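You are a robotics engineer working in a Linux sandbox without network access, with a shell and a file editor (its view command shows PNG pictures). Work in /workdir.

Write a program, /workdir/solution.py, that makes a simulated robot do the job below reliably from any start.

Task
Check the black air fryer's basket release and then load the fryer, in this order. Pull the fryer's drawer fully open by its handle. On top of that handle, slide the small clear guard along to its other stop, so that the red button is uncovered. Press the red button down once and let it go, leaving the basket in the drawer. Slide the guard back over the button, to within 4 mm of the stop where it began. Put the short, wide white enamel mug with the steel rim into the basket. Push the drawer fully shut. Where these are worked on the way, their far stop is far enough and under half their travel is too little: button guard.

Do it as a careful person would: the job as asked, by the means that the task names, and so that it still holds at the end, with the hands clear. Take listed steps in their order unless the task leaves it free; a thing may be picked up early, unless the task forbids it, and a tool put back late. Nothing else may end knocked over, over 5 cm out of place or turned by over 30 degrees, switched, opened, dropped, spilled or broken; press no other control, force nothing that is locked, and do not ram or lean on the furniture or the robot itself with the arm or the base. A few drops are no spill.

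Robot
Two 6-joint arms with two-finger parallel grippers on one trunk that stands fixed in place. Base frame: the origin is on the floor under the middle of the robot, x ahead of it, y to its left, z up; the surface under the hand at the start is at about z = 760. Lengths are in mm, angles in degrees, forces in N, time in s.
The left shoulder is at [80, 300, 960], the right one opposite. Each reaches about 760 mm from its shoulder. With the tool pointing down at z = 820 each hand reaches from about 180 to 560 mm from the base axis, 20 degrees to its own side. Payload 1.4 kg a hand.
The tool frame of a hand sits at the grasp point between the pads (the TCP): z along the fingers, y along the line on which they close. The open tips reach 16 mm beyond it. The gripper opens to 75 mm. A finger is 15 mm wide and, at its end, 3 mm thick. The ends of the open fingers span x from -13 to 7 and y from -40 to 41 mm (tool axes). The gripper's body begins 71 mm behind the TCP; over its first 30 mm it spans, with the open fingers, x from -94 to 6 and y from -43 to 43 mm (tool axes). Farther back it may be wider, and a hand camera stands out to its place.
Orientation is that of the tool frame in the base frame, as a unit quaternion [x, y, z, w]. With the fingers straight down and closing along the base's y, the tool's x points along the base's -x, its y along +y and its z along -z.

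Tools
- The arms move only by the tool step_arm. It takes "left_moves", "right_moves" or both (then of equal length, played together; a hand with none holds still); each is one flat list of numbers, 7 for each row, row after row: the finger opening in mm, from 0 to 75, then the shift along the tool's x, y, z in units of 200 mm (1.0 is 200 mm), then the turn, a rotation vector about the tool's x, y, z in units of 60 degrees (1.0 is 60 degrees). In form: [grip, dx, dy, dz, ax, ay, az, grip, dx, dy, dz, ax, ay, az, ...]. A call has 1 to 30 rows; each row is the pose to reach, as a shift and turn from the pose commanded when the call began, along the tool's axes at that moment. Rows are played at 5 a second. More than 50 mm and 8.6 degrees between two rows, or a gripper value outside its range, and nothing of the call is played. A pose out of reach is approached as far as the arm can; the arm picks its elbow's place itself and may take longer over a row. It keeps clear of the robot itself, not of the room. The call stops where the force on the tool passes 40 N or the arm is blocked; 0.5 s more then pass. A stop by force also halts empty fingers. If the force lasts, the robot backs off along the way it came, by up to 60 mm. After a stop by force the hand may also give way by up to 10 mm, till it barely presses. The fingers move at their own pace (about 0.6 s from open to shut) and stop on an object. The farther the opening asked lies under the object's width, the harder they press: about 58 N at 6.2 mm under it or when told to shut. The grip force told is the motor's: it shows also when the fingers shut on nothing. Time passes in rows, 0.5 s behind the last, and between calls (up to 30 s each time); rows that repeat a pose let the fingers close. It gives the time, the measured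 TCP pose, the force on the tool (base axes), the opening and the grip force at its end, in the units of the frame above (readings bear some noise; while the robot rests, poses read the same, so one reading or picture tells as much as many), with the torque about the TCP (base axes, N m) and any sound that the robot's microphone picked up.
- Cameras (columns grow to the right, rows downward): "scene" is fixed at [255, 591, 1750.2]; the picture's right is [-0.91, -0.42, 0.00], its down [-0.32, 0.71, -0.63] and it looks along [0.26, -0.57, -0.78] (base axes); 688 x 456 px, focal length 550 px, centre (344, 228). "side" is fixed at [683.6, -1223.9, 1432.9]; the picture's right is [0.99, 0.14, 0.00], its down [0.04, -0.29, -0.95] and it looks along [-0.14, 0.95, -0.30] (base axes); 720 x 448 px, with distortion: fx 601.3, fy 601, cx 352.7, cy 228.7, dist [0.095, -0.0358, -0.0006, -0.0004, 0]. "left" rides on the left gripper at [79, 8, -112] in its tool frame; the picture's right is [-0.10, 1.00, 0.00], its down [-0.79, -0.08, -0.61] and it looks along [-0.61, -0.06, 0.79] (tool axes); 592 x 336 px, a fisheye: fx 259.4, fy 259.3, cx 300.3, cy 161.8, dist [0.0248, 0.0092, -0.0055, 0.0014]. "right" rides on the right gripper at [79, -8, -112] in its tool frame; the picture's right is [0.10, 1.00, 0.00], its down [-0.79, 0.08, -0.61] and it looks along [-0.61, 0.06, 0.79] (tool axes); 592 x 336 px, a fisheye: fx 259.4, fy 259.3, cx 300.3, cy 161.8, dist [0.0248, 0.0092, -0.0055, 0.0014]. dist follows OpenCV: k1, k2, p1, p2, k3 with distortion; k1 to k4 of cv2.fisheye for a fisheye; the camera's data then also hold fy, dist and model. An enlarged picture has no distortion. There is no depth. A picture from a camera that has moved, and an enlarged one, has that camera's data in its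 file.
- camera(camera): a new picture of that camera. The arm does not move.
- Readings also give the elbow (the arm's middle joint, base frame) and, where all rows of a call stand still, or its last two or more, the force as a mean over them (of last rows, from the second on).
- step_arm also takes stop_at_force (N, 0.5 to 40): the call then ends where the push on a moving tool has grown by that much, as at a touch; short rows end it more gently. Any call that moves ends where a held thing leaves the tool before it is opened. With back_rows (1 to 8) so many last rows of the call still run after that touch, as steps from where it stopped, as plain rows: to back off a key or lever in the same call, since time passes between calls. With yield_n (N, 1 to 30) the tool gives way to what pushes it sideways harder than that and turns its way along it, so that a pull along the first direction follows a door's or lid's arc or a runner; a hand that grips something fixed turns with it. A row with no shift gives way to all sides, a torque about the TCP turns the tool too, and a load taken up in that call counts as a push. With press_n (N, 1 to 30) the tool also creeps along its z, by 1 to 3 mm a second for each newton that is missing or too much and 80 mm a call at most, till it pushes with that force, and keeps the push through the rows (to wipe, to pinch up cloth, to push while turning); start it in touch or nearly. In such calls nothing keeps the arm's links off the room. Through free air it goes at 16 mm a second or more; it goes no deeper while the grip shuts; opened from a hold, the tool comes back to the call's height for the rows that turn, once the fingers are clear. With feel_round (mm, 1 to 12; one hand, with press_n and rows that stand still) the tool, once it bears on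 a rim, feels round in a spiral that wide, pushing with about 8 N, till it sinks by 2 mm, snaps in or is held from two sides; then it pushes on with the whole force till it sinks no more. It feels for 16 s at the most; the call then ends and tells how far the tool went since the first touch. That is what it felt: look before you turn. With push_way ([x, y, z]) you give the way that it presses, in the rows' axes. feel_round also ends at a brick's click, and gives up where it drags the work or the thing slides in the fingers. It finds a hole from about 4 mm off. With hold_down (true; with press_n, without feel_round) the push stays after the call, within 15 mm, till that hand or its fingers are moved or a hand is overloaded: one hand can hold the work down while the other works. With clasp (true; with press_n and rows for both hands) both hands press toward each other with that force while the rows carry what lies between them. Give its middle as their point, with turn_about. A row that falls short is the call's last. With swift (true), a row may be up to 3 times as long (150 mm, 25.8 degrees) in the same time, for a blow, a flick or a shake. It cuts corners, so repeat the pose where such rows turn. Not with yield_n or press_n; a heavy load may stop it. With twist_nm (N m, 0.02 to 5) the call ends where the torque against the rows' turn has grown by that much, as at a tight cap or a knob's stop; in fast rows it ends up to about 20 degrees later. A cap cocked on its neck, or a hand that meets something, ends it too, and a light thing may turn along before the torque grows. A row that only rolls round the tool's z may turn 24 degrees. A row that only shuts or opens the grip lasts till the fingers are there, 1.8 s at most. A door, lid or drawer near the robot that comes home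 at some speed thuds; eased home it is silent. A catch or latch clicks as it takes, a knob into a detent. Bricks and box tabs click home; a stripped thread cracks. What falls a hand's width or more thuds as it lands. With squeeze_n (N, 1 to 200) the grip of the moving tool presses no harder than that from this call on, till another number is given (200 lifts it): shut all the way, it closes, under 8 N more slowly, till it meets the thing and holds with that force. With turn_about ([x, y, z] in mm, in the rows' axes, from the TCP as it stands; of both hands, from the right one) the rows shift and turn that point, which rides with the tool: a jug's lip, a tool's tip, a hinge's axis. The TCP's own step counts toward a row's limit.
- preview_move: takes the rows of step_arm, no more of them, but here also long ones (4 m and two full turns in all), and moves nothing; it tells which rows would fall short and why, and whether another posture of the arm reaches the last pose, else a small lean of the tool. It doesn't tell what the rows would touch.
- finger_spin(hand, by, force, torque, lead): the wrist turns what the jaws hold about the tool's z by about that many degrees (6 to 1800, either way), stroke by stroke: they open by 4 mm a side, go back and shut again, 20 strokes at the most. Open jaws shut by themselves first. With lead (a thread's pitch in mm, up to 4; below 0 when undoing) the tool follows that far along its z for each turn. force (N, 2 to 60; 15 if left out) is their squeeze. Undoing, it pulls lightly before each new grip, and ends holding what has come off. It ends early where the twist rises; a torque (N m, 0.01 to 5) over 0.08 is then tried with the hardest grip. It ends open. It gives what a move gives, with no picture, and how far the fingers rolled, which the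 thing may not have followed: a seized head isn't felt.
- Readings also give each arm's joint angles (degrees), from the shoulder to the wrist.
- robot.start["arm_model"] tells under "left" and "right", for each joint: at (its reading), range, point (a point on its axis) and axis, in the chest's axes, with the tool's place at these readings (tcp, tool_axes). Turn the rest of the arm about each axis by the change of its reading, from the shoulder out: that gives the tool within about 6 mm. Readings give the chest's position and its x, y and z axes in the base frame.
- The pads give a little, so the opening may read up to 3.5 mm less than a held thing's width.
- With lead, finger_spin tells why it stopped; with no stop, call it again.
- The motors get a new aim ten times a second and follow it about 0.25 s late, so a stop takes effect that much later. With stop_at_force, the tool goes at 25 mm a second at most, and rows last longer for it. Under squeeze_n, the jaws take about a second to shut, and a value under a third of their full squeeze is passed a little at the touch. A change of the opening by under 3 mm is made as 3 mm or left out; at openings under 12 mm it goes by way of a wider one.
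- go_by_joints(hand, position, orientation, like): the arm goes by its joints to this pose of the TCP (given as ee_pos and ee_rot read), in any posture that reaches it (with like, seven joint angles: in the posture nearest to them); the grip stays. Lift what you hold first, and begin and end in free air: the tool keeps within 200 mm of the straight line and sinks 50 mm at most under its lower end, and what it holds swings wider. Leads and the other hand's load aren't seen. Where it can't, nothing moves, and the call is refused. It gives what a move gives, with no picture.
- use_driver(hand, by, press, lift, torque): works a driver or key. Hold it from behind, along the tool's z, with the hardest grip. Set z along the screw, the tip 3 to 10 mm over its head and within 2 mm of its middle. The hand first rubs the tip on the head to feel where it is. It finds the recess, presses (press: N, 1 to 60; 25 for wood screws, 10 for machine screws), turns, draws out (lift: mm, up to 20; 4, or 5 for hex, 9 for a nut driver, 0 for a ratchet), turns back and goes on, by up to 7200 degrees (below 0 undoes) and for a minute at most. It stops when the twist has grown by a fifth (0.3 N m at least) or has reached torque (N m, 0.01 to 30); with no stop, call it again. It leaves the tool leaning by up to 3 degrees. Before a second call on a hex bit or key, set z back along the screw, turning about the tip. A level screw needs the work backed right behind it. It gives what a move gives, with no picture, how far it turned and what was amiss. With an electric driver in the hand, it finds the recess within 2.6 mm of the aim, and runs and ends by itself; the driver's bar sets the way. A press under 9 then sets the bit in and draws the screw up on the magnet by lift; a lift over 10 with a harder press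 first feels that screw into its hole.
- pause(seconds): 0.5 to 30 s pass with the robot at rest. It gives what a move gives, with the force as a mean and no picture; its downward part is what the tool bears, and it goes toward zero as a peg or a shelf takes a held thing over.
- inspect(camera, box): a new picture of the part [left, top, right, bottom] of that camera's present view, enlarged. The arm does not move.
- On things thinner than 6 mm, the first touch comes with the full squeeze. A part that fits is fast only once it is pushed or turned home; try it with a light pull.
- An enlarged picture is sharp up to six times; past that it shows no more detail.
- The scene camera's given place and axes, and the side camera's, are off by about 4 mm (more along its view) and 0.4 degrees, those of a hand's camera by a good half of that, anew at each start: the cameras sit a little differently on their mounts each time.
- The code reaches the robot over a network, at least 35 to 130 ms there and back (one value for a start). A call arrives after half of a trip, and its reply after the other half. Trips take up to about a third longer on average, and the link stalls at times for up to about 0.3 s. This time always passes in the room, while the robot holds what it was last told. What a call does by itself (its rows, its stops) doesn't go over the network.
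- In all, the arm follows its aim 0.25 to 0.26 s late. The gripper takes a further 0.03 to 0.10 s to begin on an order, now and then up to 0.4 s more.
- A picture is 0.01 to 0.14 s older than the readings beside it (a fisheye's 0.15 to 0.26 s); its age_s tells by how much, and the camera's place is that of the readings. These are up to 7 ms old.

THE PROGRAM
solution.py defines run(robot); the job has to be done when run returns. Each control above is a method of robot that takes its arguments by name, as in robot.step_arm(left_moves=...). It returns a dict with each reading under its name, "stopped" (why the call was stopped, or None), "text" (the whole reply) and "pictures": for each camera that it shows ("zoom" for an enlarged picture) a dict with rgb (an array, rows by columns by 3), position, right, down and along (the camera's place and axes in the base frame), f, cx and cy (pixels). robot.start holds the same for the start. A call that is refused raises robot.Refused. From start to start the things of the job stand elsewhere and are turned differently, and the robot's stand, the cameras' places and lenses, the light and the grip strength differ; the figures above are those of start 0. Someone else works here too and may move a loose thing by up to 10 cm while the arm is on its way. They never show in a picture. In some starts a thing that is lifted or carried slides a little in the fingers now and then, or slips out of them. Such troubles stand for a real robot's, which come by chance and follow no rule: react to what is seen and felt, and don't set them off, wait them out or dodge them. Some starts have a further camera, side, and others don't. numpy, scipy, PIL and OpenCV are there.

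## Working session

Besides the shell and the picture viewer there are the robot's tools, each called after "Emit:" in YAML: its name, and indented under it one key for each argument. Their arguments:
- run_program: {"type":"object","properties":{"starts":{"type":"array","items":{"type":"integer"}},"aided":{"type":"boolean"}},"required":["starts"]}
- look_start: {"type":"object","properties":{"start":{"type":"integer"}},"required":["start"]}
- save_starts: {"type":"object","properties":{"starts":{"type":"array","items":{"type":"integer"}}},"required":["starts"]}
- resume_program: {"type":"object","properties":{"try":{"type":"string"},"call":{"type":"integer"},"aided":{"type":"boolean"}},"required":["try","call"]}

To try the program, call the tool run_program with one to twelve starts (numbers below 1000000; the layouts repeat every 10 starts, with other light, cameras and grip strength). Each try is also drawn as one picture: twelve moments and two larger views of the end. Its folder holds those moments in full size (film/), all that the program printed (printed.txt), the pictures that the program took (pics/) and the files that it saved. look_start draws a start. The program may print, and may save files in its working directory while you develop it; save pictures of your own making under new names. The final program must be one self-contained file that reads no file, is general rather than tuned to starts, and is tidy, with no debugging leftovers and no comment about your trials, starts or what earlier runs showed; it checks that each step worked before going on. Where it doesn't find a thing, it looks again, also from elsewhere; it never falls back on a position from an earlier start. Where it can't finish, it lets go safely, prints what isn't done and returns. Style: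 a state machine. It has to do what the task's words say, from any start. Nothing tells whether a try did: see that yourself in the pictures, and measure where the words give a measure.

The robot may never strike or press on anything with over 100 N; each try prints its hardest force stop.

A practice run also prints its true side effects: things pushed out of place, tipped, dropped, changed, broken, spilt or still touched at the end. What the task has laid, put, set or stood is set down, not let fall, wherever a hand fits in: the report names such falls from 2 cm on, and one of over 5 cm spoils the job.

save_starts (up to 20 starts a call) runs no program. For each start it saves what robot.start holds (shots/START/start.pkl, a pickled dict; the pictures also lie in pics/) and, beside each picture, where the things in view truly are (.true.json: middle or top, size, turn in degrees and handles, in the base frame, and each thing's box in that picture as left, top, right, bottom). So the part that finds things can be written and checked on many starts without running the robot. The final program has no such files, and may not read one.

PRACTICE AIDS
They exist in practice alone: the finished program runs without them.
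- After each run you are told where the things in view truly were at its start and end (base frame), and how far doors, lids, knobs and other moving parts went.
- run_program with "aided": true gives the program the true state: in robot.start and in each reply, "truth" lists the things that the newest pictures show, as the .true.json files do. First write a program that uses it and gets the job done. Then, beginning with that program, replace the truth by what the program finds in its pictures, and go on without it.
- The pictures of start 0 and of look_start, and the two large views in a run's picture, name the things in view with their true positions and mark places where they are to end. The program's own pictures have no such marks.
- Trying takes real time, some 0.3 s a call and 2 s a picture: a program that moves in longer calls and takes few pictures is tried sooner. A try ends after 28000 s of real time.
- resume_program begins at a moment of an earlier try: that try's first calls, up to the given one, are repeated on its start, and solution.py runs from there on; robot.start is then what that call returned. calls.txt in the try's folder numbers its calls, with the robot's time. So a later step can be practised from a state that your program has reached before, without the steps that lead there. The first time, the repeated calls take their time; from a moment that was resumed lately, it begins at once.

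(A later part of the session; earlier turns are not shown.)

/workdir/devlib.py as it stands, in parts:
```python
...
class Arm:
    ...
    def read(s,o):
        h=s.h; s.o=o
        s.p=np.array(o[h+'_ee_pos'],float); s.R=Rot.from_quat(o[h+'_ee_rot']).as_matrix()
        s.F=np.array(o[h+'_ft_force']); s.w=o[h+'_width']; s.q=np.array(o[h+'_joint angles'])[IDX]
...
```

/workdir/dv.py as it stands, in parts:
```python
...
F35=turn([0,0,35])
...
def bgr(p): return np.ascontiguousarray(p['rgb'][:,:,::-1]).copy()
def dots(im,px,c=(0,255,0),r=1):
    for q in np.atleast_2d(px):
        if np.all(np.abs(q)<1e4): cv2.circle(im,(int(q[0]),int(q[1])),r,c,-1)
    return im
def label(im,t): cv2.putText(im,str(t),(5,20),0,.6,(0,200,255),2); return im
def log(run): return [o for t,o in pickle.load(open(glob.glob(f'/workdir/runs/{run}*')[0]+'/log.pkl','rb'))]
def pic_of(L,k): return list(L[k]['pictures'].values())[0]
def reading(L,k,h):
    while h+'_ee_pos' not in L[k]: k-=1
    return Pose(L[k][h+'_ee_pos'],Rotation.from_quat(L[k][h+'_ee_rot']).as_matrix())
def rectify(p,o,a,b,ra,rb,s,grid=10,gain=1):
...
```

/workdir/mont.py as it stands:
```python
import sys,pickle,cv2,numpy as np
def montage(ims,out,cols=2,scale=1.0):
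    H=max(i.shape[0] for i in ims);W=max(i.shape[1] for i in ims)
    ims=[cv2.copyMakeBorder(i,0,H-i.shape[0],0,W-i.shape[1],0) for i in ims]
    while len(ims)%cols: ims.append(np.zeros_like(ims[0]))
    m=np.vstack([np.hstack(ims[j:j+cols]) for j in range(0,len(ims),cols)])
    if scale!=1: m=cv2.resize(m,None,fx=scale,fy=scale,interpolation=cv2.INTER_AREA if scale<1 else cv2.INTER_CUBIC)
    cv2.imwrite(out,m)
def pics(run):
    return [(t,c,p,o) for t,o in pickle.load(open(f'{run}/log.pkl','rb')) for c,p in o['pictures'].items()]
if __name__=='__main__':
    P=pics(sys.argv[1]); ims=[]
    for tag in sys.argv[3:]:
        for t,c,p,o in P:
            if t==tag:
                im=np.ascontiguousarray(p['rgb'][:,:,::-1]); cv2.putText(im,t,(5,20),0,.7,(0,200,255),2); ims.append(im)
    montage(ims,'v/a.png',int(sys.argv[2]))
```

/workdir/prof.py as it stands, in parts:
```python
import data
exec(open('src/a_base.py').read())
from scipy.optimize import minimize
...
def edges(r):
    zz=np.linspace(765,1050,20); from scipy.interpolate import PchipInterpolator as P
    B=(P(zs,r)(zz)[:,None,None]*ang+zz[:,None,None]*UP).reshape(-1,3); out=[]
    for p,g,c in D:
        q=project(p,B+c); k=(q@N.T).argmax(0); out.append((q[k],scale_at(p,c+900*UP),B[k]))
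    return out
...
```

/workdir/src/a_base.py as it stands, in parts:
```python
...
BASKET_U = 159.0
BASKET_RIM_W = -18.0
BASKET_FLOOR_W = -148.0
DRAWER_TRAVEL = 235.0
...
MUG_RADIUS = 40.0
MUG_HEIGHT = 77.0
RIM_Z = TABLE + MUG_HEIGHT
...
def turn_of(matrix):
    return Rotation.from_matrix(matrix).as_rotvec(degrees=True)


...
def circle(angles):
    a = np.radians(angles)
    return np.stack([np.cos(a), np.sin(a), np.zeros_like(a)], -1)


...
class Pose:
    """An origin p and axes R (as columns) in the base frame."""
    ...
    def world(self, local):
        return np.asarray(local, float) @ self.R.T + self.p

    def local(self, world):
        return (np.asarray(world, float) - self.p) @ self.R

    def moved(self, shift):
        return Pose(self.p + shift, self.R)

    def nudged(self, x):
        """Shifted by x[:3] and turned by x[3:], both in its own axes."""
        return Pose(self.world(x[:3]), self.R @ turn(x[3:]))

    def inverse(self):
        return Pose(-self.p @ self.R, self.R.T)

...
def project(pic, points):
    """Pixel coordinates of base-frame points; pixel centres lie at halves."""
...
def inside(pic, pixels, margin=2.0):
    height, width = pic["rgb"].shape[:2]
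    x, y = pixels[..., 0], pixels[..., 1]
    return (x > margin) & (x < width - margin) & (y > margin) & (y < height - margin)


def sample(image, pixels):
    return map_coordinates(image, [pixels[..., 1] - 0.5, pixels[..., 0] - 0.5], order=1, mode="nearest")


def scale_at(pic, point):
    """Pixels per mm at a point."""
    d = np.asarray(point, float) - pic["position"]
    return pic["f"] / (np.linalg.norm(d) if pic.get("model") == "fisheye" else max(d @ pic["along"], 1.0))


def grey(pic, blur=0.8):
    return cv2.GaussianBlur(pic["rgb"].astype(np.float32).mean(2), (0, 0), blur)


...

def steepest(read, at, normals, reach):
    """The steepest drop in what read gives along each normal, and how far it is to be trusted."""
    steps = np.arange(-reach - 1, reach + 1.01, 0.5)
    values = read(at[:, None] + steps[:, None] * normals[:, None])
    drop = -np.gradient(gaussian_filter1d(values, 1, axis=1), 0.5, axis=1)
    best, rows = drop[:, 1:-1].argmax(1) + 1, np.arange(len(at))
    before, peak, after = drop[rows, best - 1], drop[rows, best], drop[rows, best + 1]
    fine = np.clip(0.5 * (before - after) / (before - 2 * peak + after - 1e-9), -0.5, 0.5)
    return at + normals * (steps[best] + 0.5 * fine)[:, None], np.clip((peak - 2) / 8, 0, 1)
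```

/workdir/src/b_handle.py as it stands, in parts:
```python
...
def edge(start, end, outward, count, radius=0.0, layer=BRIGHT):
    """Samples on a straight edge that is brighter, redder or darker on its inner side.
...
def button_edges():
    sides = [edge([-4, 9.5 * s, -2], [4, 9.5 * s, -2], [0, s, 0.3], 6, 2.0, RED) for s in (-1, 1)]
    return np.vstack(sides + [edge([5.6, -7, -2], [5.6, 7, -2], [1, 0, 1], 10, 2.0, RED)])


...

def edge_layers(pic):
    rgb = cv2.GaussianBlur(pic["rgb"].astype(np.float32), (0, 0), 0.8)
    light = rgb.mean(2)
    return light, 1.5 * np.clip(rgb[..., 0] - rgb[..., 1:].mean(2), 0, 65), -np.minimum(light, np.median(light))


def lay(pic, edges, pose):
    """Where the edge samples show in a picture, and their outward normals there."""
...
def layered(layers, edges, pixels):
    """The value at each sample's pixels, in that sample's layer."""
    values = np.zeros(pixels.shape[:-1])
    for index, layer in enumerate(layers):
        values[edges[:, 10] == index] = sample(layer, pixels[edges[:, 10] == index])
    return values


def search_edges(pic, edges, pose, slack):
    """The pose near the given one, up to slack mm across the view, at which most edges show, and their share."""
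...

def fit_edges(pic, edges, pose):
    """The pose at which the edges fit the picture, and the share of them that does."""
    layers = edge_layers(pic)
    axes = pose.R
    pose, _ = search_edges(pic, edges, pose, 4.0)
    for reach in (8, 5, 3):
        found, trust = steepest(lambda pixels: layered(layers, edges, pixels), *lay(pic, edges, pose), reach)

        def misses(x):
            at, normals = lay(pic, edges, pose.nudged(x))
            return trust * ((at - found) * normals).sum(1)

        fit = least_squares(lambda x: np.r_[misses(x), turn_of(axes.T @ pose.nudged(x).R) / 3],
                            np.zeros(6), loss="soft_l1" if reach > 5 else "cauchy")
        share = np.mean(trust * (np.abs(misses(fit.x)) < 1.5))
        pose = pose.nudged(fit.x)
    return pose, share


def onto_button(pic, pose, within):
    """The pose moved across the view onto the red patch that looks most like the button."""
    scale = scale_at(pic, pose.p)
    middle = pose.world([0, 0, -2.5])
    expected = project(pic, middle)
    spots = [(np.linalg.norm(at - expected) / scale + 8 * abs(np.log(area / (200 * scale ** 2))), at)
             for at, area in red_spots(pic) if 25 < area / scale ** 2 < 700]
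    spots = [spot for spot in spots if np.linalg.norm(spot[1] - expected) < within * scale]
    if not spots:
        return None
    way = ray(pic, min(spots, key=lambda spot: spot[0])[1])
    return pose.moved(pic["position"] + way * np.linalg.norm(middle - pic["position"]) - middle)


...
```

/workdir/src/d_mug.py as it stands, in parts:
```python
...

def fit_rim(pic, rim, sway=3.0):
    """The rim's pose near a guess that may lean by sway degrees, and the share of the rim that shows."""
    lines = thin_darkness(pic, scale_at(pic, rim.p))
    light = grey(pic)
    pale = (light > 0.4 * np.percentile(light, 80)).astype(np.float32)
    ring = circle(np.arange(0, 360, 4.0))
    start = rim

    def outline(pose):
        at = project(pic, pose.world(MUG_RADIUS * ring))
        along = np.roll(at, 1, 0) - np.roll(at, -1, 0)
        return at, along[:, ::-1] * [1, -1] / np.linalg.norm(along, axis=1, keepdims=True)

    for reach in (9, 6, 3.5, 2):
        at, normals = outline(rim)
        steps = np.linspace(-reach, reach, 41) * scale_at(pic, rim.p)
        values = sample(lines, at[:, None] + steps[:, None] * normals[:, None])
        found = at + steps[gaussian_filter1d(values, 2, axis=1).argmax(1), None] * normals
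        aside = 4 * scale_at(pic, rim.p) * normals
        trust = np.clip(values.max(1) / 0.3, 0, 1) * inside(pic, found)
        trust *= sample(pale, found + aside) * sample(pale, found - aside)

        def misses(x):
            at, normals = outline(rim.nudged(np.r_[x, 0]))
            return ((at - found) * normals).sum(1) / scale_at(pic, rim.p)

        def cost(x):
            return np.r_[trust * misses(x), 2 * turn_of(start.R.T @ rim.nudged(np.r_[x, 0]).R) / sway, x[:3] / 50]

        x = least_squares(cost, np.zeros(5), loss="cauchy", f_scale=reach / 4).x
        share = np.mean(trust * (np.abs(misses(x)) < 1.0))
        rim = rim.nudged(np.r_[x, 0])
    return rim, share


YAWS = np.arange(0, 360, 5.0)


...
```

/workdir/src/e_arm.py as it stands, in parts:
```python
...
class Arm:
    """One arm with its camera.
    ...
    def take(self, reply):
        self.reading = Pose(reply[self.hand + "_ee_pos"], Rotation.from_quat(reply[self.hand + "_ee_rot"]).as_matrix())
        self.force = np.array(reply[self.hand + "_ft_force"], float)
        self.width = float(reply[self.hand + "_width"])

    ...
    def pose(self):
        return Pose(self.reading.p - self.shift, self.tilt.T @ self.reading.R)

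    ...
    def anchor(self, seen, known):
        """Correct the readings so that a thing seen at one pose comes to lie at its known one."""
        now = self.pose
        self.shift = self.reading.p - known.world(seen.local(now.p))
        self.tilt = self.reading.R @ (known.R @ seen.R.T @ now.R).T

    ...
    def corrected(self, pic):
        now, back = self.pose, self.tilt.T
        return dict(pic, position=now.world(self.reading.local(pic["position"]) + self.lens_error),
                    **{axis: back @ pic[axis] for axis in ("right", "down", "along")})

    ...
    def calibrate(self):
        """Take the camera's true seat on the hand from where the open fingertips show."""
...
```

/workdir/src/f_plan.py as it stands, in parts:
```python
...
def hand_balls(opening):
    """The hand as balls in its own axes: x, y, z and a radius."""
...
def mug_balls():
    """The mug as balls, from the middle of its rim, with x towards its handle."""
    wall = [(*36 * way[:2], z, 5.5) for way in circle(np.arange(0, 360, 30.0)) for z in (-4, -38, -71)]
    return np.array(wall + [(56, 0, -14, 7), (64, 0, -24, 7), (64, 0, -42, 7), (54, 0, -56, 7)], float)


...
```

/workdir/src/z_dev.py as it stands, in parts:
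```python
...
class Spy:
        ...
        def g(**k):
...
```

View /workdir/v/a.png

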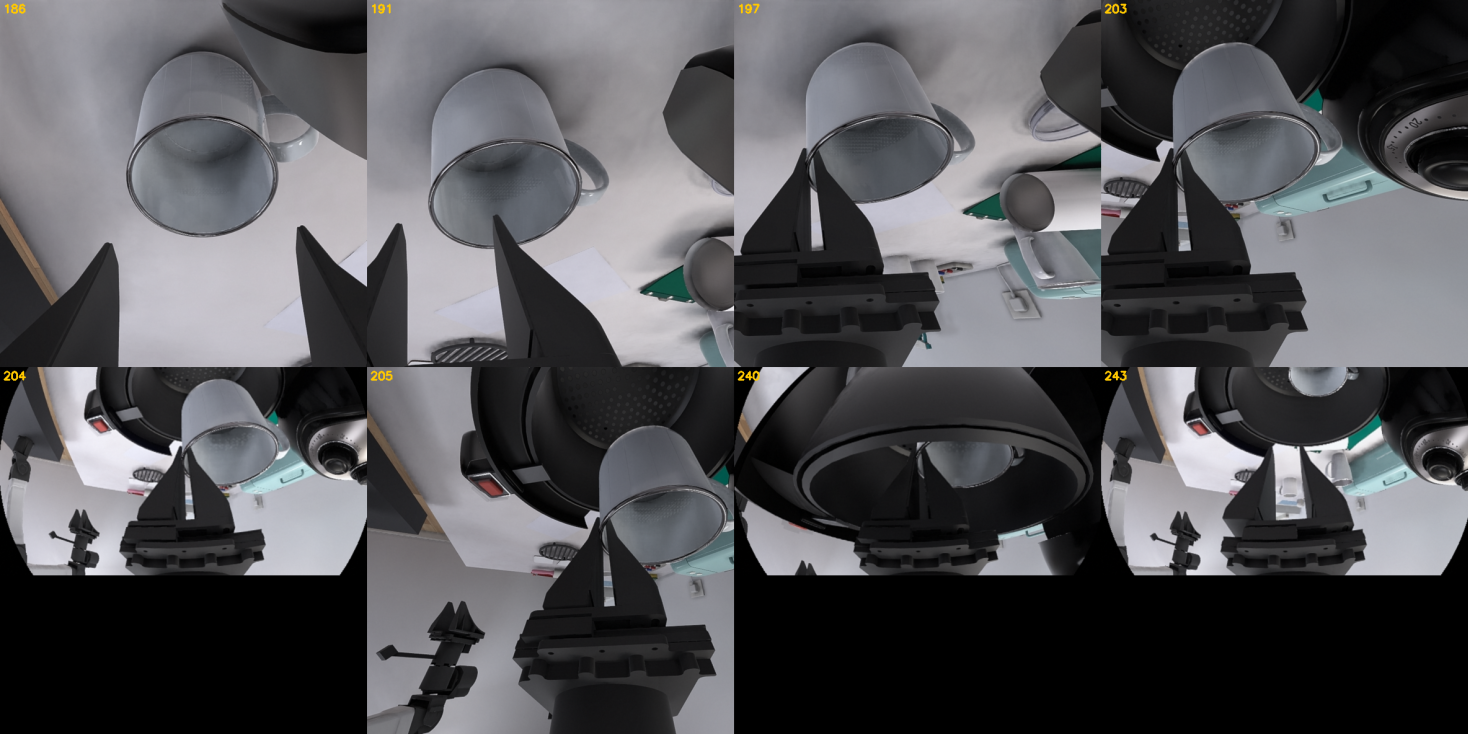

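```bash
cd /workdir && cat > t_load.py <<'E'
from dv import *
L=log('014')
def T(k,n):
    t=L[k].get('truth') or []; t=t if isinstance(t,list) else t['things']
    return {x['name']:x for x in t}.get(n)
for k in (194,196,198,200,202,207,210,216,224,229,236,237,238,239):
    r=reading(L,k,'left'); m=T(k,'enamel mug')
    if m: 
        ax=np.array(m['centre'])-14.5*circle(m['yaw'])
        print(k,r.p,'axis-read',ax-r.p,m['yaw'],m['tilt'],'lean',np.degrees(np.arccos(-r.R[2,2])).round(1),L[k].get('left_ft_force'))
H=Pose([386.3,-16.5,955],F35)
p=pic_of(L,204); g=onto_button(p,H,90); print(H.local(g.p))
ims=[]
for k in (204,243):
    p=pic_of(L,k); g=onto_button(p,H,90)
    ims.append(rectify(p,g.world([0,0,-18]),g.R[:,0],g.R[:,1],(-40,300),(-150,130),2.1,grid=20,gain=2.0))
montage(ims,'v/a.png',2,1)
E
python3 t_load.py
```

```text
194 [ 284.2 -166.2  846.3] axis-read [ 44.66  32.07 -46.3 ] 25.0 1 lean 22.4 [0.8, 0.9, 1.8]
196 [ 284.3 -165.6  861.5] axis-read [ 44.56  32.47 -46.5 ] 25.0 0 lean 21.6 [-4.9, 11.3, -3.2]
198 [ 279.2 -157.1 1052.3] axis-read [ 47.66  20.97 -48.3 ] 25.0 13 lean 34.7 [2.0, -4.2, -0.5]
200 [ 482.3   73.9 1044.7] axis-read [ 36.35  16.43 -44.7 ] 23.0 9 lean 29.3 [2.3, -0.9, 1.0]
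202 [ 485.1   74.4 1046.2] axis-read [ 36.55  15.93 -45.2 ] 23.0 9 lean 29.1 [-8.3, 2.7, -5.4]
207 [ 486.8   71.9 1023.4] axis-read [ 35.95  20.2  -45.4 ] 24.0 6 lean 25.6 [-9.7, 4.1, -7.3]
210 [487.3  70.9 998.9] axis-read [ 34.45  23.2  -45.9 ] 24.0 3 lean 21.8 [3.0, -0.6, 1.3]
216 [487.6  70.1 972.9] axis-read [ 35.15  23.   -44.9 ] 24.0 3 lean 21.8 [-6.0, 2.5, -3.7]
224 [487.8  70.3 947.3] axis-read [ 34.95  22.8  -45.3 ] 24.0 3 lean 21.7 [-7.6, 3.4, -4.2]
229 [487.9  69.9 923.3] axis-read [ 34.85  23.2  -45.3 ] 24.0 3 lean 21.3 [4.2, -2.0, 0.8]
236 [487.1  70.7 896.8] axis-read [ 35.55  22.63 -44.8 ] 23.0 3 lean 21.5 [-5.1, 2.4, -1.6]
237 [487.   69.7 882.9] axis-read [ 36.65  22.63 -41.9 ] 23.0 2 lean 22.5 [4.8, -2.3, 6.1]
238 [486.   69.6 880.7] axis-read [ 36.65  21.73 -40.7 ] 23.0 2 lean 22.4 [4.7, -3.8, 8.8]
239 [486.2  69.5 878.5] axis-read [ 37.36  22.07 -38.5 ] 22.0 3 lean 22.5 [3.5, -3.6, 10.0]
[ 2.89 -8.03  4.84]
```

View /workdir/v/a.png

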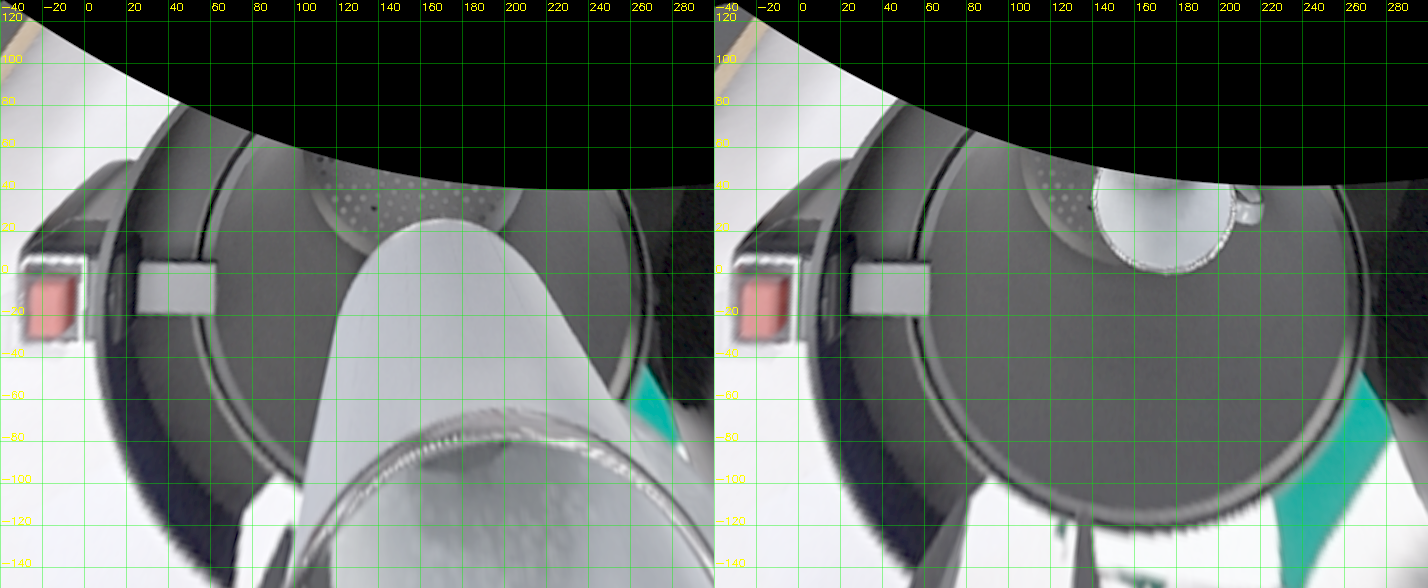

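```bash
cd /workdir && cat > t_rim.py <<'E'
from dv import *
L=log('014')
rows=[]
for k,h,g in ((15,'right',[326,-137.6,850]),(186,'left',[326,-143,858]),(191,'left',[316,-144,857]),(197,'left',None),(203,'left',None)):
    p=pic_of(L,k); r=reading(L,k,h)
    guess=Pose(g,np.eye(3)) if g else r@held
    rim,sh=fit_rim(p,guess,8); print(k,rim.p,turn_of(rim.R),sh,'in hand',r.local(rim.p))
    if k==191: held=reading(L,194,h).inverse()@rim
    ring=circle(np.arange(0,360,.3)); rad=np.arange(32,48,.125)
    px=project(p,rim.world(rad[:,None,None]*ring[None])).astype(np.float32)-.5
    im=cv2.remap(bgr(p),px[...,0],px[...,1],cv2.INTER_CUBIC); im[64,::6]=(0,255,0); rows.append(label(im,k))
cv2.imwrite('v/a.png',np.vstack(rows))
E
python3 t_rim.py
```

```text
15 [ 321.07 -141.25  852.9 ] [-0.25 -1.14 -0.01] 0.7886149 in hand [18.02 -6.55 75.14]
186 [ 326.13 -144.26  856.5 ] [-2.95 -1.94  0.01] 0.78807914 in hand [ 0.38 -0.49 80.46]
191 [ 316.85 -145.24  855.73] [-3.14 -1.92 -0.  ] 0.76497674 in hand [-0.48 30.49 40.08]
197 [ 316.81 -142.62  866.28] [-4.33 -1.83  0.08] 0.37835008 in hand [ 1.01 39.71 -5.52]
203 [ 510.93  100.94 1054.71] [-10.86  -3.36  -1.65] 0.48026958 in hand [  4.98  35.56 -12.45]
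```

View /workdir/v/a.png

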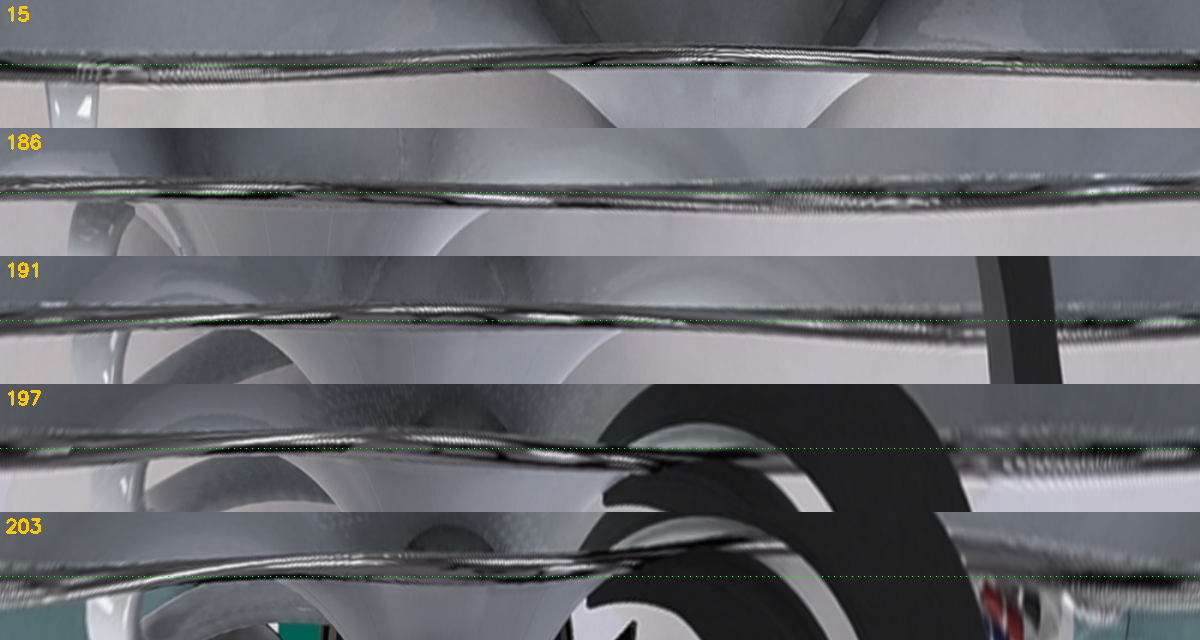

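```bash
cd /workdir && python3 - <<'E'
s=open('src/d_mug.py').read()
old=s[s.index('def fit_rim'):s.index('YAWS =')]
new='''def fit_rim(pic, rim, sway=3.0):
    """The rim's pose near a guess that may lean by sway degrees, and the share of the rim that shows."""
    scale, light = scale_at(pic, rim.p), grey(pic)
    levels = (75 * np.log(light / 9 + 1)).astype(np.uint8)
    glint = cv2.absdiff(levels, cv2.medianBlur(levels, 2 * int(4.5 * scale) + 1))
    steel = cv2.GaussianBlur(np.tanh(glint / np.float32(14)), (0, 0), 0.8 * scale)
    pale = cv2.erode((light > 0.3 * np.percentile(light, 85)).astype(np.float32), np.ones((int(3 * scale) + 1,) * 2))
    ring, start = circle(np.arange(0, 360, 4.0)), rim

    def outline(pose):
        at = project(pic, pose.world(MUG_RADIUS * ring))
        along = np.roll(at, 1, 0) - np.roll(at, -1, 0)
        normals = along[:, ::-1] * [1, -1] / np.linalg.norm(along, axis=1, keepdims=True)
        return at, normals * np.sign(((at - at.mean(0)) * normals).sum())

    for reach in (9, 6, 3.5, 2):
        at, normals = outline(rim)
        steps = np.linspace(-reach, reach, 41) * scale
        pixels, aside = at[:, None] + steps[:, None] * normals[:, None], 4 * scale * normals[:, None]
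        values = (sample(steel, pixels) - sample(steel, pixels - aside)) * sample(pale, pixels - aside)
        found = at + steps[values.argmax(1), None] * normals
        trust = np.clip(values.max(1) / 0.4, 0, 1) * inside(pic, found)

        def misses(x):
            at, normals = outline(rim.nudged(np.r_[x, 0]))
            return ((at - found) * normals).sum(1) / scale

        def cost(x):
            return np.r_[trust * misses(x), turn_of(start.R.T @ rim.nudged(np.r_[x, 0]).R) / sway, x[:3] / 50]

        x = least_squares(cost, np.zeros(5), loss="cauchy", f_scale=reach / 4).x
        share = np.mean(trust * (np.abs(misses(x)) < 1.0))
        rim = rim.nudged(np.r_[x, 0])
    return rim, share


'''
s=s.replace(old,new)
open('src/d_mug.py','w').write(s)
E
sed -i "s/(197,'left',None),(203,'left',None)/(197,'left',None),(199,'left',None),(203,'left',None),(205,'left',None)/" t_rim.py
sed -i "s/print(k,rim.p,turn_of(rim.R),sh,'in hand',r.local(rim.p))/print(k,rim.p,turn_of(rim.R),sh,'in hand',r.local(rim.p),r.R.T@rim.R[:,2])/" t_rim.py; python3 t_rim.py
```

```text
15 [ 322.51 -139.91  850.49] [-0.57 -1.78 -0.02] 0.7747459 in hand [16.56 -6.2  77.86] [-0.16  0.03 -0.99]
186 [ 326.08 -145.42  855.31] [-3.63 -1.97 -0.  ] 0.8879119 in hand [-0.27 -0.68 81.97] [-0.29 -0.02 -0.96]
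191 [ 319.28 -148.43  852.96] [-4.66 -3.51 -0.03] 0.80480313 in hand [-3.1  30.95 44.17] [-0.29 -0.01 -0.96]
197 [ 317.74 -144.06  865.03] [-4.26 -3.43  0.1 ] 0.53436834 in hand [-0.12 39.75 -3.73] [-0.28 -0.01 -0.96]
199 [ 311.37 -135.34 1056.38] [-15.21 -10.27   0.12] 0.43618724 in hand [-0.58 38.76 -4.77] [-0.28 -0.02 -0.96]
203 [ 511.65   98.86 1054.59] [-9.73 -4.29 -1.58] 0.575533 in hand [  3.13  35.16 -11.3 ] [-0.32  0.02 -0.95]
205 [ 515.81   96.87 1052.56] [-10.95  -4.49  -1.63] 0.52170044 in hand [ 0.82 37.79 -7.68] [-0.3   0.03 -0.95]
```

View /workdir/v/a.png

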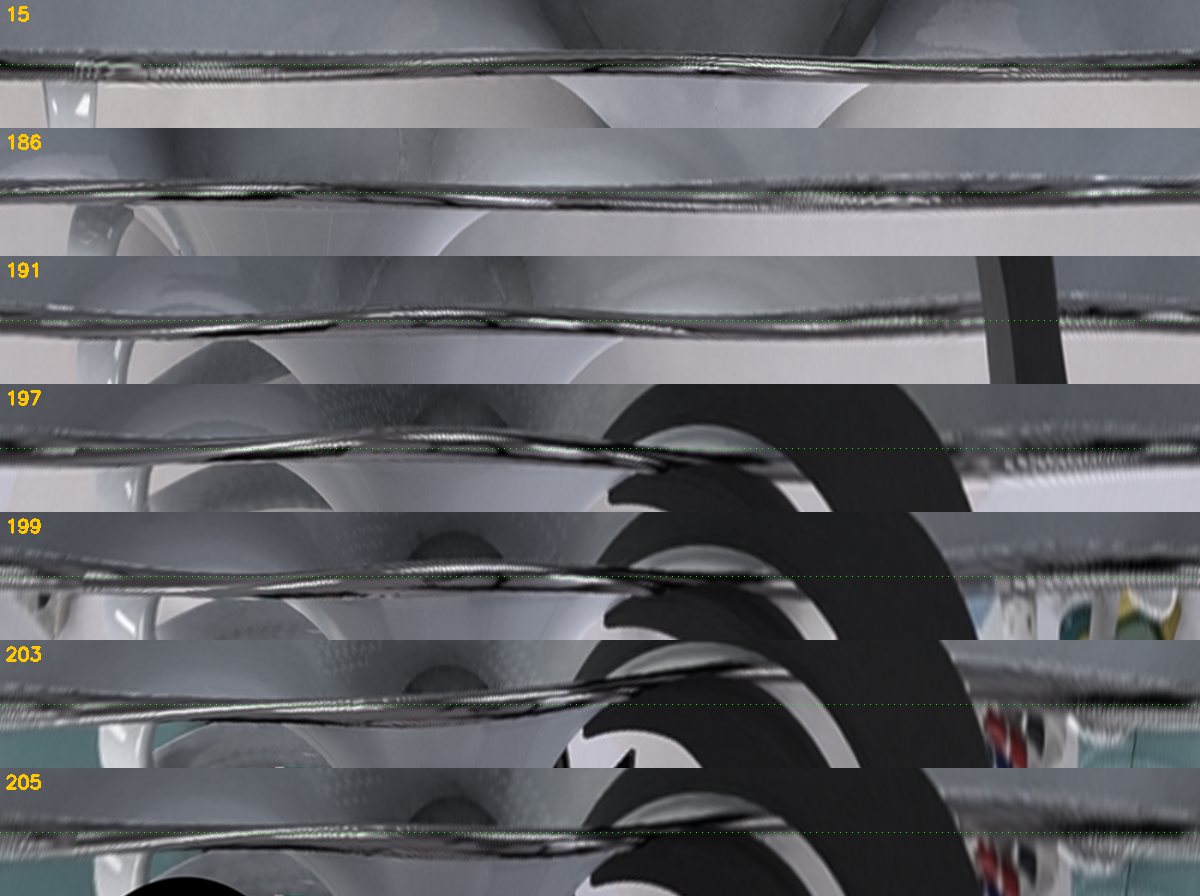

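```bash
cd /workdir && python3 - <<'E'
s=open('src/d_mug.py').read()
s=s.replace('''def fit_rim(pic, rim, sway=3.0):
    """The rim's pose near a guess that may lean by sway degrees, and the share of the rim that shows."""
''','''def fit_rim(pic, rim, pinch=np.zeros(3)):
    """The rim's pose near a guess, and the share of the rim that shows.

    pinch is the line along which fingers hold the mug, if any: it can only slide and pivot across that.
    """
''')
s=s.replace('''            return np.r_[trust * misses(x), turn_of(start.R.T @ rim.nudged(np.r_[x, 0]).R) / sway, x[:3] / 50]

        x = least_squares(cost, np.zeros(5), loss="cauchy", f_scale=reach / 4).x
''','''            pose = rim.nudged(np.r_[x, 0])
            shift, lean = pose.p - start.p, np.degrees(pose.R[:, 2] - start.R[:, 2])
            return np.r_[trust * softened(misses(x), reach / 4), lean / 5, shift / 50, 4 * shift @ pinch, lean @ pinch]

        x = least_squares(cost, np.zeros(5)).x
''')
open('src/d_mug.py','w').write(s)
s=open('src/a_base.py').read()
s=s.replace('''def steepest(''','''def softened(misses, scale):
    """Misses shrunk so that those far beyond a scale hardly count in a least-squares fit."""
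    return np.sign(misses) * scale * np.sqrt(np.log1p((misses / scale) ** 2))


def steepest(''')
open('src/a_base.py','w').write(s)
E
cat > t_rim.py <<'E'
from dv import *
L=log('014')
for k,h,g in ((15,'right',[326,-137.6,850]),(186,'left',[326,-143,858]),(191,'left',[316,-144,857]),(197,'left',None),(199,'left',None),(203,'left',None),(205,'left',None),(204,'left',None)):
    p=pic_of(L,k); r=reading(L,k,h)
    if g: rim,sh=fit_rim(p,Pose(g,np.eye(3)))
    else: rim,sh=fit_rim(p,r@held,r.R[:,1])
    print(k,rim.p,turn_of(rim.R),round(sh,2),'in hand',r.local(rim.p),r.R.T@rim.R[:,2])
    if k==191: held=reading(L,194,h).inverse()@rim; held.p[1]=39.3
d=json.load(open(glob.glob('shots/0/pics/*scene.true.json')[0] if glob.glob('shots/0/pics/*scene.true.json') else glob.glob('shots/0/*scene*.true.json')[0]))
t=L[204]['truth']; print([ (x['name'],x.get('size'),x.get('foot_top_z')) for x in (t if isinstance(t,list) else t['things']) if 'basket' in x['name'] or 'drawer' in x['name']])
H=Pose([386.3,-16.5,955],F35)
def ringedges(r,w=-18):
    a=np.arange(2.5,360,5.); c=circle(a)
    return np.c_[c*r+[BASKET_U,0,w],circle(a+90),c,np.zeros((len(a),2))]
def fit2(pic,edges,pose,reaches=(14,8,5,3)):
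    layers=edge_layers(pic); axes=pose.R
    for reach in reaches:
        at,n=lay(pic,edges,pose)
        found,trust=steepest(lambda px:layered(layers,edges,px),at,n,reach); trust*=inside(pic,at,reach)
        def misses(x):
            at,n=lay(pic,edges,pose.nudged(x)); return trust*((at-found)*n).sum(1)
        x=least_squares(lambda x:np.r_[softened(misses(x),reach/4),turn_of(axes.T@pose.nudged(x).R)/3],np.zeros(6)).x
        m=misses(x); pose=pose.nudged(x)
    return pose,np.mean(trust*(np.abs(m)<1.5)),np.sqrt(np.mean(np.minimum(m*m,1)))
plate=np.vstack([edge([34,10.5*s,-11],[61,10.5*s,-11],[0,s,0],6) for s in(-1,1)]+[edge([63.3,-9,-11],[63.3,9,-11],[1,0,1],6)])
ims=[]
for k in (243,204):
  p=pic_of(L,k); g=onto_button(p,H,90)
  for r in (98,100,102,104):
    E_=np.vstack([ringedges(r),plate,button_edges()])
    f,sh,rms=fit2(p,E_,g); rd=reading(L,k,'left')
    print(k,r,'tcp true-read',H.world(f.local(rd.p))-rd.p,turn_of(f.R@H.R.T),round(sh,2),round(rms,3))
    if r==100: ims.append(dots(cv2.resize((255*(bgr(p)/255)**.55).astype(np.uint8),None,fx=2.5,fy=2.5),lay(p,E_,f)[0]*2.5,r=1)[:330])
cv2.imwrite('v/a.png',np.vstack(ims))
E
python3 t_rim.py
```

```text
15 [ 322.47 -139.89  850.54] [-0.68 -1.8  -0.02] 0.78 in hand [16.57 -6.16 77.82] [-0.16  0.03 -0.99]
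186 [ 326.09 -145.33  855.45] [-3.51 -1.91 -0.  ] 0.89 in hand [-0.24 -0.65 81.82] [-0.29 -0.02 -0.96]
191 [ 319.14 -148.23  853.15] [-4.51 -3.37 -0.03] 0.81 in hand [-2.94 30.94 43.9 ] [-0.29 -0.01 -0.96]
197 [ 317.01 -143.69  865.65] [-4.08 -3.1   0.1 ] 0.53 in hand [ 0.3  39.32 -4.56] [-0.28 -0.01 -0.96]
199 [ 312.03 -135.38 1056.02] [-16.18 -10.29   0.04] 0.45 in hand [-0.68 39.3  -4.26] [-0.27 -0.01 -0.96]
203 [ 518.56   95.02 1050.27] [-10.61  -6.7   -1.39] 0.52 in hand [-0.65 39.28 -4.24] [-0.28 -0.01 -0.96]
205 [ 518.52   95.12 1050.27] [-10.9   -6.69  -1.41] 0.49 in hand [-0.55 39.29 -4.29] [-0.28 -0.   -0.96]
204 [ 519.83   92.84 1050.56] [-9.25 -6.21 -1.36] 0.49 in hand [-3.   39.31 -3.27] [-0.31 -0.01 -0.95]
[('air fryer drawer', None, None), ('basket release button', None, None), ('air fryer basket', [170.0, 170.0], None), ('basket catch', None, None), ('fryer basket', [201.0, 201.0, 143.0], [794.0, 937.0])]
243 98 tcp true-read [ -1.48  -6.86 -17.76] [-0.86 -0.79 -2.63] 0.54 0.438
243 100 tcp true-read [ -5.01  -6.07 -16.67] [-1.02  0.24 -4.19] 0.46 0.55
243 102 tcp true-read [ -3.94  -4.08 -10.65] [-1.68 -1.36 -1.29] 0.55 0.473
243 104 tcp true-read [-3.94 -2.67 -5.76] [-2.38 -2.2  -0.  ] 0.7 0.472
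204 98 tcp true-read [-8.58  2.51 -6.12] [0.39 0.15 0.62] 0.42 0.438
204 100 tcp true-read [-7.16  1.47 -3.02] [-1.56 -0.75  0.49] 0.4 0.467
204 102 tcp true-read [ 0.95  2.08 -4.32] [-2.27 -4.02  1.62] 0.52 0.488
204 104 tcp true-read [-5.12  0.39 -3.1 ] [-2.66 -2.08  0.23] 0.57 0.453
```

View /workdir/v/a.png

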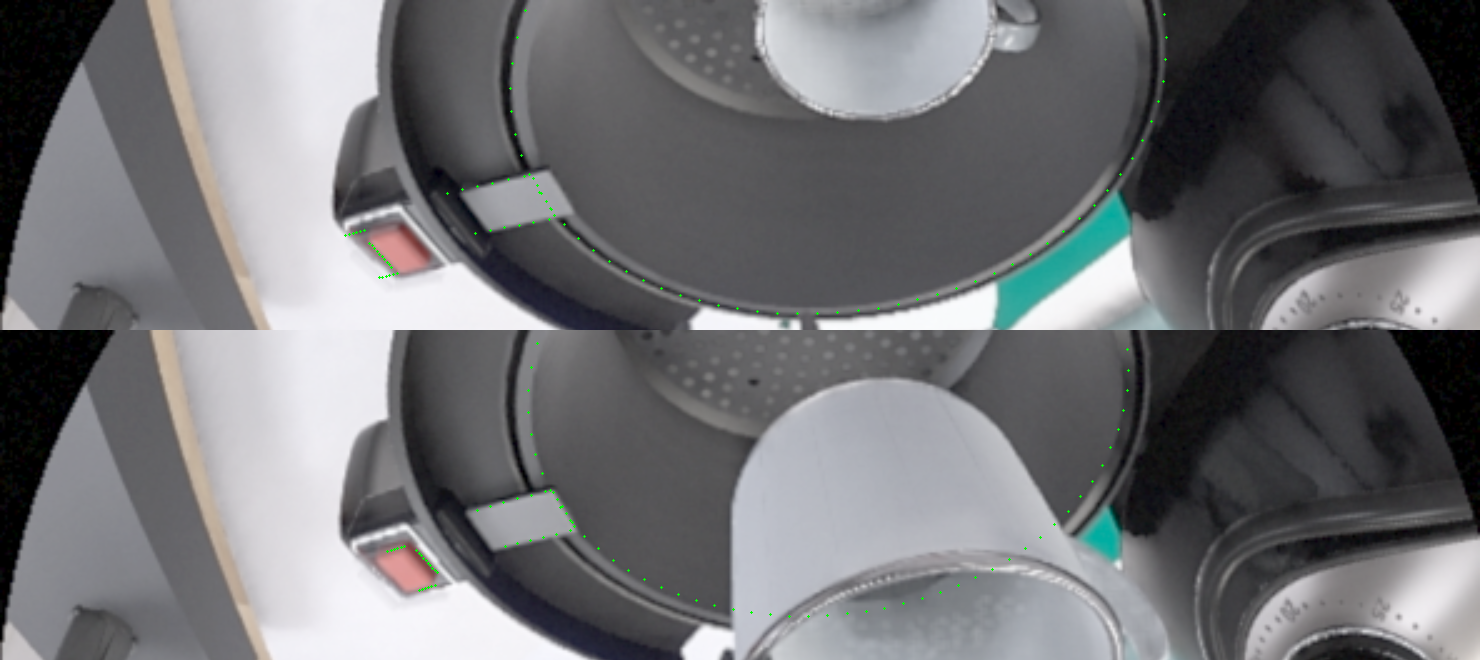

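```bash
cd /workdir && python3 - <<'E'
s=open('src/b_handle.py').read()
s=s.replace('''def edge_layers(pic):''','''def basket_edges():
    """The outer edge of the basket's rim, with the black gap round it, about the rim's own middle."""
    angles = np.arange(0, 360, 3.0)
    outward = circle(angles)
    return np.c_[BASKET_RADIUS * outward, circle(angles + 90), outward, np.zeros((len(angles), 2))]


def in_view(pic, edges, pose, balls):
    """Those edge samples that lie in the picture and behind none of the balls."""
    places = pose.world(edges[:, :3])
    ways = places - pic["position"]
    ways /= np.linalg.norm(ways, axis=1, keepdims=True)
    passing = np.linalg.norm(np.cross(ways[:, None], balls[:, :3] - pic["position"]), axis=2)
    return edges[inside(pic, project(pic, places), 10) & (passing > balls[:, 3] + 6).all(1)]


def edge_layers(pic):''')
old=s[s.index('def fit_edges'):s.index('def onto_button')]
s=s.replace(old,'''def fit_edges(pic, edges, pose, sway=3.0):
    """The pose at which the edges fit the picture, and the share of them that does."""
    layers = edge_layers(pic)
    axes = pose.R
    pose, _ = search_edges(pic, edges, pose, 4.0)
    for reach in (8, 5, 3):
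        found, trust = steepest(lambda pixels: layered(layers, edges, pixels), *lay(pic, edges, pose), reach)

        def misses(x):
            at, normals = lay(pic, edges, pose.nudged(x))
            return ((at - found) * normals).sum(1)

        def cost(x):
            return np.r_[softened(trust * misses(x), reach / 3), turn_of(axes.T @ pose.nudged(x).R) / sway]

        x = least_squares(cost, np.zeros(6)).x
        share = np.mean(trust * (np.abs(misses(x)) < 1.5))
        pose = pose.nudged(x)
    return pose, share


''')
open('src/b_handle.py','w').write(s)
s=open('src/a_base.py').read()
s=s.replace("BASKET_RIM_W = -18.0\n","BASKET_RADIUS = 100.5\nBASKET_RIM_W = -18.0\n").replace("BASKET_FLOOR_W = -148.0","BASKET_FLOOR_W = -147.0").replace("MUG_HEIGHT = 77.0","MUG_HEIGHT = 76.5")
open('src/a_base.py','w').write(s)
E
cat > t_bas.py <<'E'
from dv import *
L=log('014')
class R: pass
r=R(); r.start=L[0]; A=Arm(r,'left'); r.inspect=lambda **k:L[1]; A.calibrate(); print(A.lens_error)
A.take(L[190]); rim,_=fit_rim(A.corrected(pic_of(L,191)),Pose([316,-144,857],np.eye(3)))
A.anchor(rim,Pose([*rim.p[:2],RIM_Z],np.eye(3))); print(A.shift,turn_of(A.tilt))
A.take(L[196]); held=A.pose.inverse()@Pose([*rim.p[:2],RIM_Z+14],np.eye(3)); held.p[1]=39.3
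m,sh=fit_rim(A.corrected(pic_of(L,197)),A.pose@held,A.pose.R[:,1]); held=A.pose.inverse()@m; print(m.p,turn_of(m.R),held.p)
H=Pose([386.3,-16.5,955],F35); B=Pose(H.world([BASKET_U,0,BASKET_RIM_W]),F35)
ims=[]
for k in (204,243):
  A.take(L[202 if k==204 else 242]); p=A.corrected(pic_of(L,k))
  mb=mug_balls(); balls=np.vstack([hand_balls(4),np.c_[held.world(mb[:,:3]),mb[:,3]],np.c_[held.world([[0,0,z] for z in(-10,-38,-66)]),[41]*3]])
  balls=np.c_[A.pose.world(balls[:,:3]),balls[:,3]]; balls=balls[np.linalg.norm(balls[:,:3]-p['position'],axis=1)>60]
  for off in ([0,0,0],[15,0,0],[0,15,0],[-12,-12,0],[10,-15,5]):
    g=B.moved(np.array(off,float)); E_=in_view(p,basket_edges(),g,balls)
    f,s0=search_edges(p,E_,g,22); f=Pose(f.p,B.R); E_=in_view(p,basket_edges(),f,balls)
    f,sh=fit_edges(p,E_,f,1.0)
    print(k,len(E_),'seen-true',f.p-B.p,'tcp true-read',B.world(f.local(A.pose.p))-A.reading.p,turn_of(f.R@H.R.T),round(s0,2),round(sh,2), 'mug axis',B.world(f.local((A.pose@held).world([0,0,-38]))))
  ims.append(dots(cv2.resize((255*(bgr(p)/255)**.55).astype(np.uint8),None,fx=2.5,fy=2.5),lay(p,E_,f)[0]*2.5,r=1)[:330])
cv2.imwrite('v/a.png',np.vstack(ims))
print(np.array([535,96,1001])-14.5*circle(23))
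E
python3 t_bas.py
```

```text
[ 0.44 -0.08 -1.59]
[-2.17  3.02 16.34] [-4.42 -3.19 -0.03]
[ 318.86 -146.15  850.75] [ 0.43  0.23 -0.  ] [ 0.82 39.3  -6.37]
204 44 seen-true [-18.06   7.15  14.5 ] tcp true-read [ 20.25 -10.26 -30.85] [-0.07 -0.02 -0.  ] 0.43 0.32 mug axis [540.19  82.37 982.78]
204 45 seen-true [ 1.77  2.71 -5.6 ] tcp true-read [  1.04  -7.08 -10.63] [-0.78 -0.37 -0.  ] 0.47 0.59 mug axis [ 520.78   85.96 1003.01]
204 43 seen-true [-17.72   7.75  14.71] tcp true-read [ 19.59 -11.29 -31.17] [-0.38  0.22  0.  ] 0.41 0.36 mug axis [539.67  81.52 982.7 ]
204 46 seen-true [-17.74   7.04  14.58] tcp true-read [ 19.91 -10.38 -30.96] [-0.24  0.   -0.  ] 0.44 0.33 mug axis [539.87  82.35 982.73]
204 44 seen-true [ 1.79  2.59 -5.57] tcp true-read [  1.07  -6.91 -10.64] [-0.75 -0.4  -0.  ] 0.41 0.6 mug axis [ 520.8    86.12 1002.97]
243 45 seen-true [ 0.5   3.06 -6.53] tcp true-read [ 2.15 -4.05 -9.51] [ 1.26 -0.3  -0.  ] 0.46 0.67 mug axis [521.49  86.68 996.15]
243 45 seen-true [ 1.4   6.43 -0.65] tcp true-read [  1.4   -9.56 -15.48] [-0.08 -0.42  0.  ] 0.48 0.64 mug axis [520.66  81.94 990.53]
243 44 seen-true [ 1.02  3.25 -5.01] tcp true-read [  1.4   -7.43 -11.35] [-0.73 -0.16 -0.02] 0.42 0.62 mug axis [520.81  84.46 995.02]
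243 42 seen-true [-38.31  -5.86 -14.9 ] tcp true-read [40.47  2.82 -1.44] [-0.01  0.    0.  ] 0.46 0.24 mug axis [ 559.98   94.29 1004.81]
243 45 seen-true [ 1.16  3.26 -4.93] tcp true-read [  0.89  -7.48 -11.56] [-0.75  0.08 -0.01] 0.4 0.67 mug axis [520.44  84.42 994.97]
[ 521.65   90.33 1001.  ]
```

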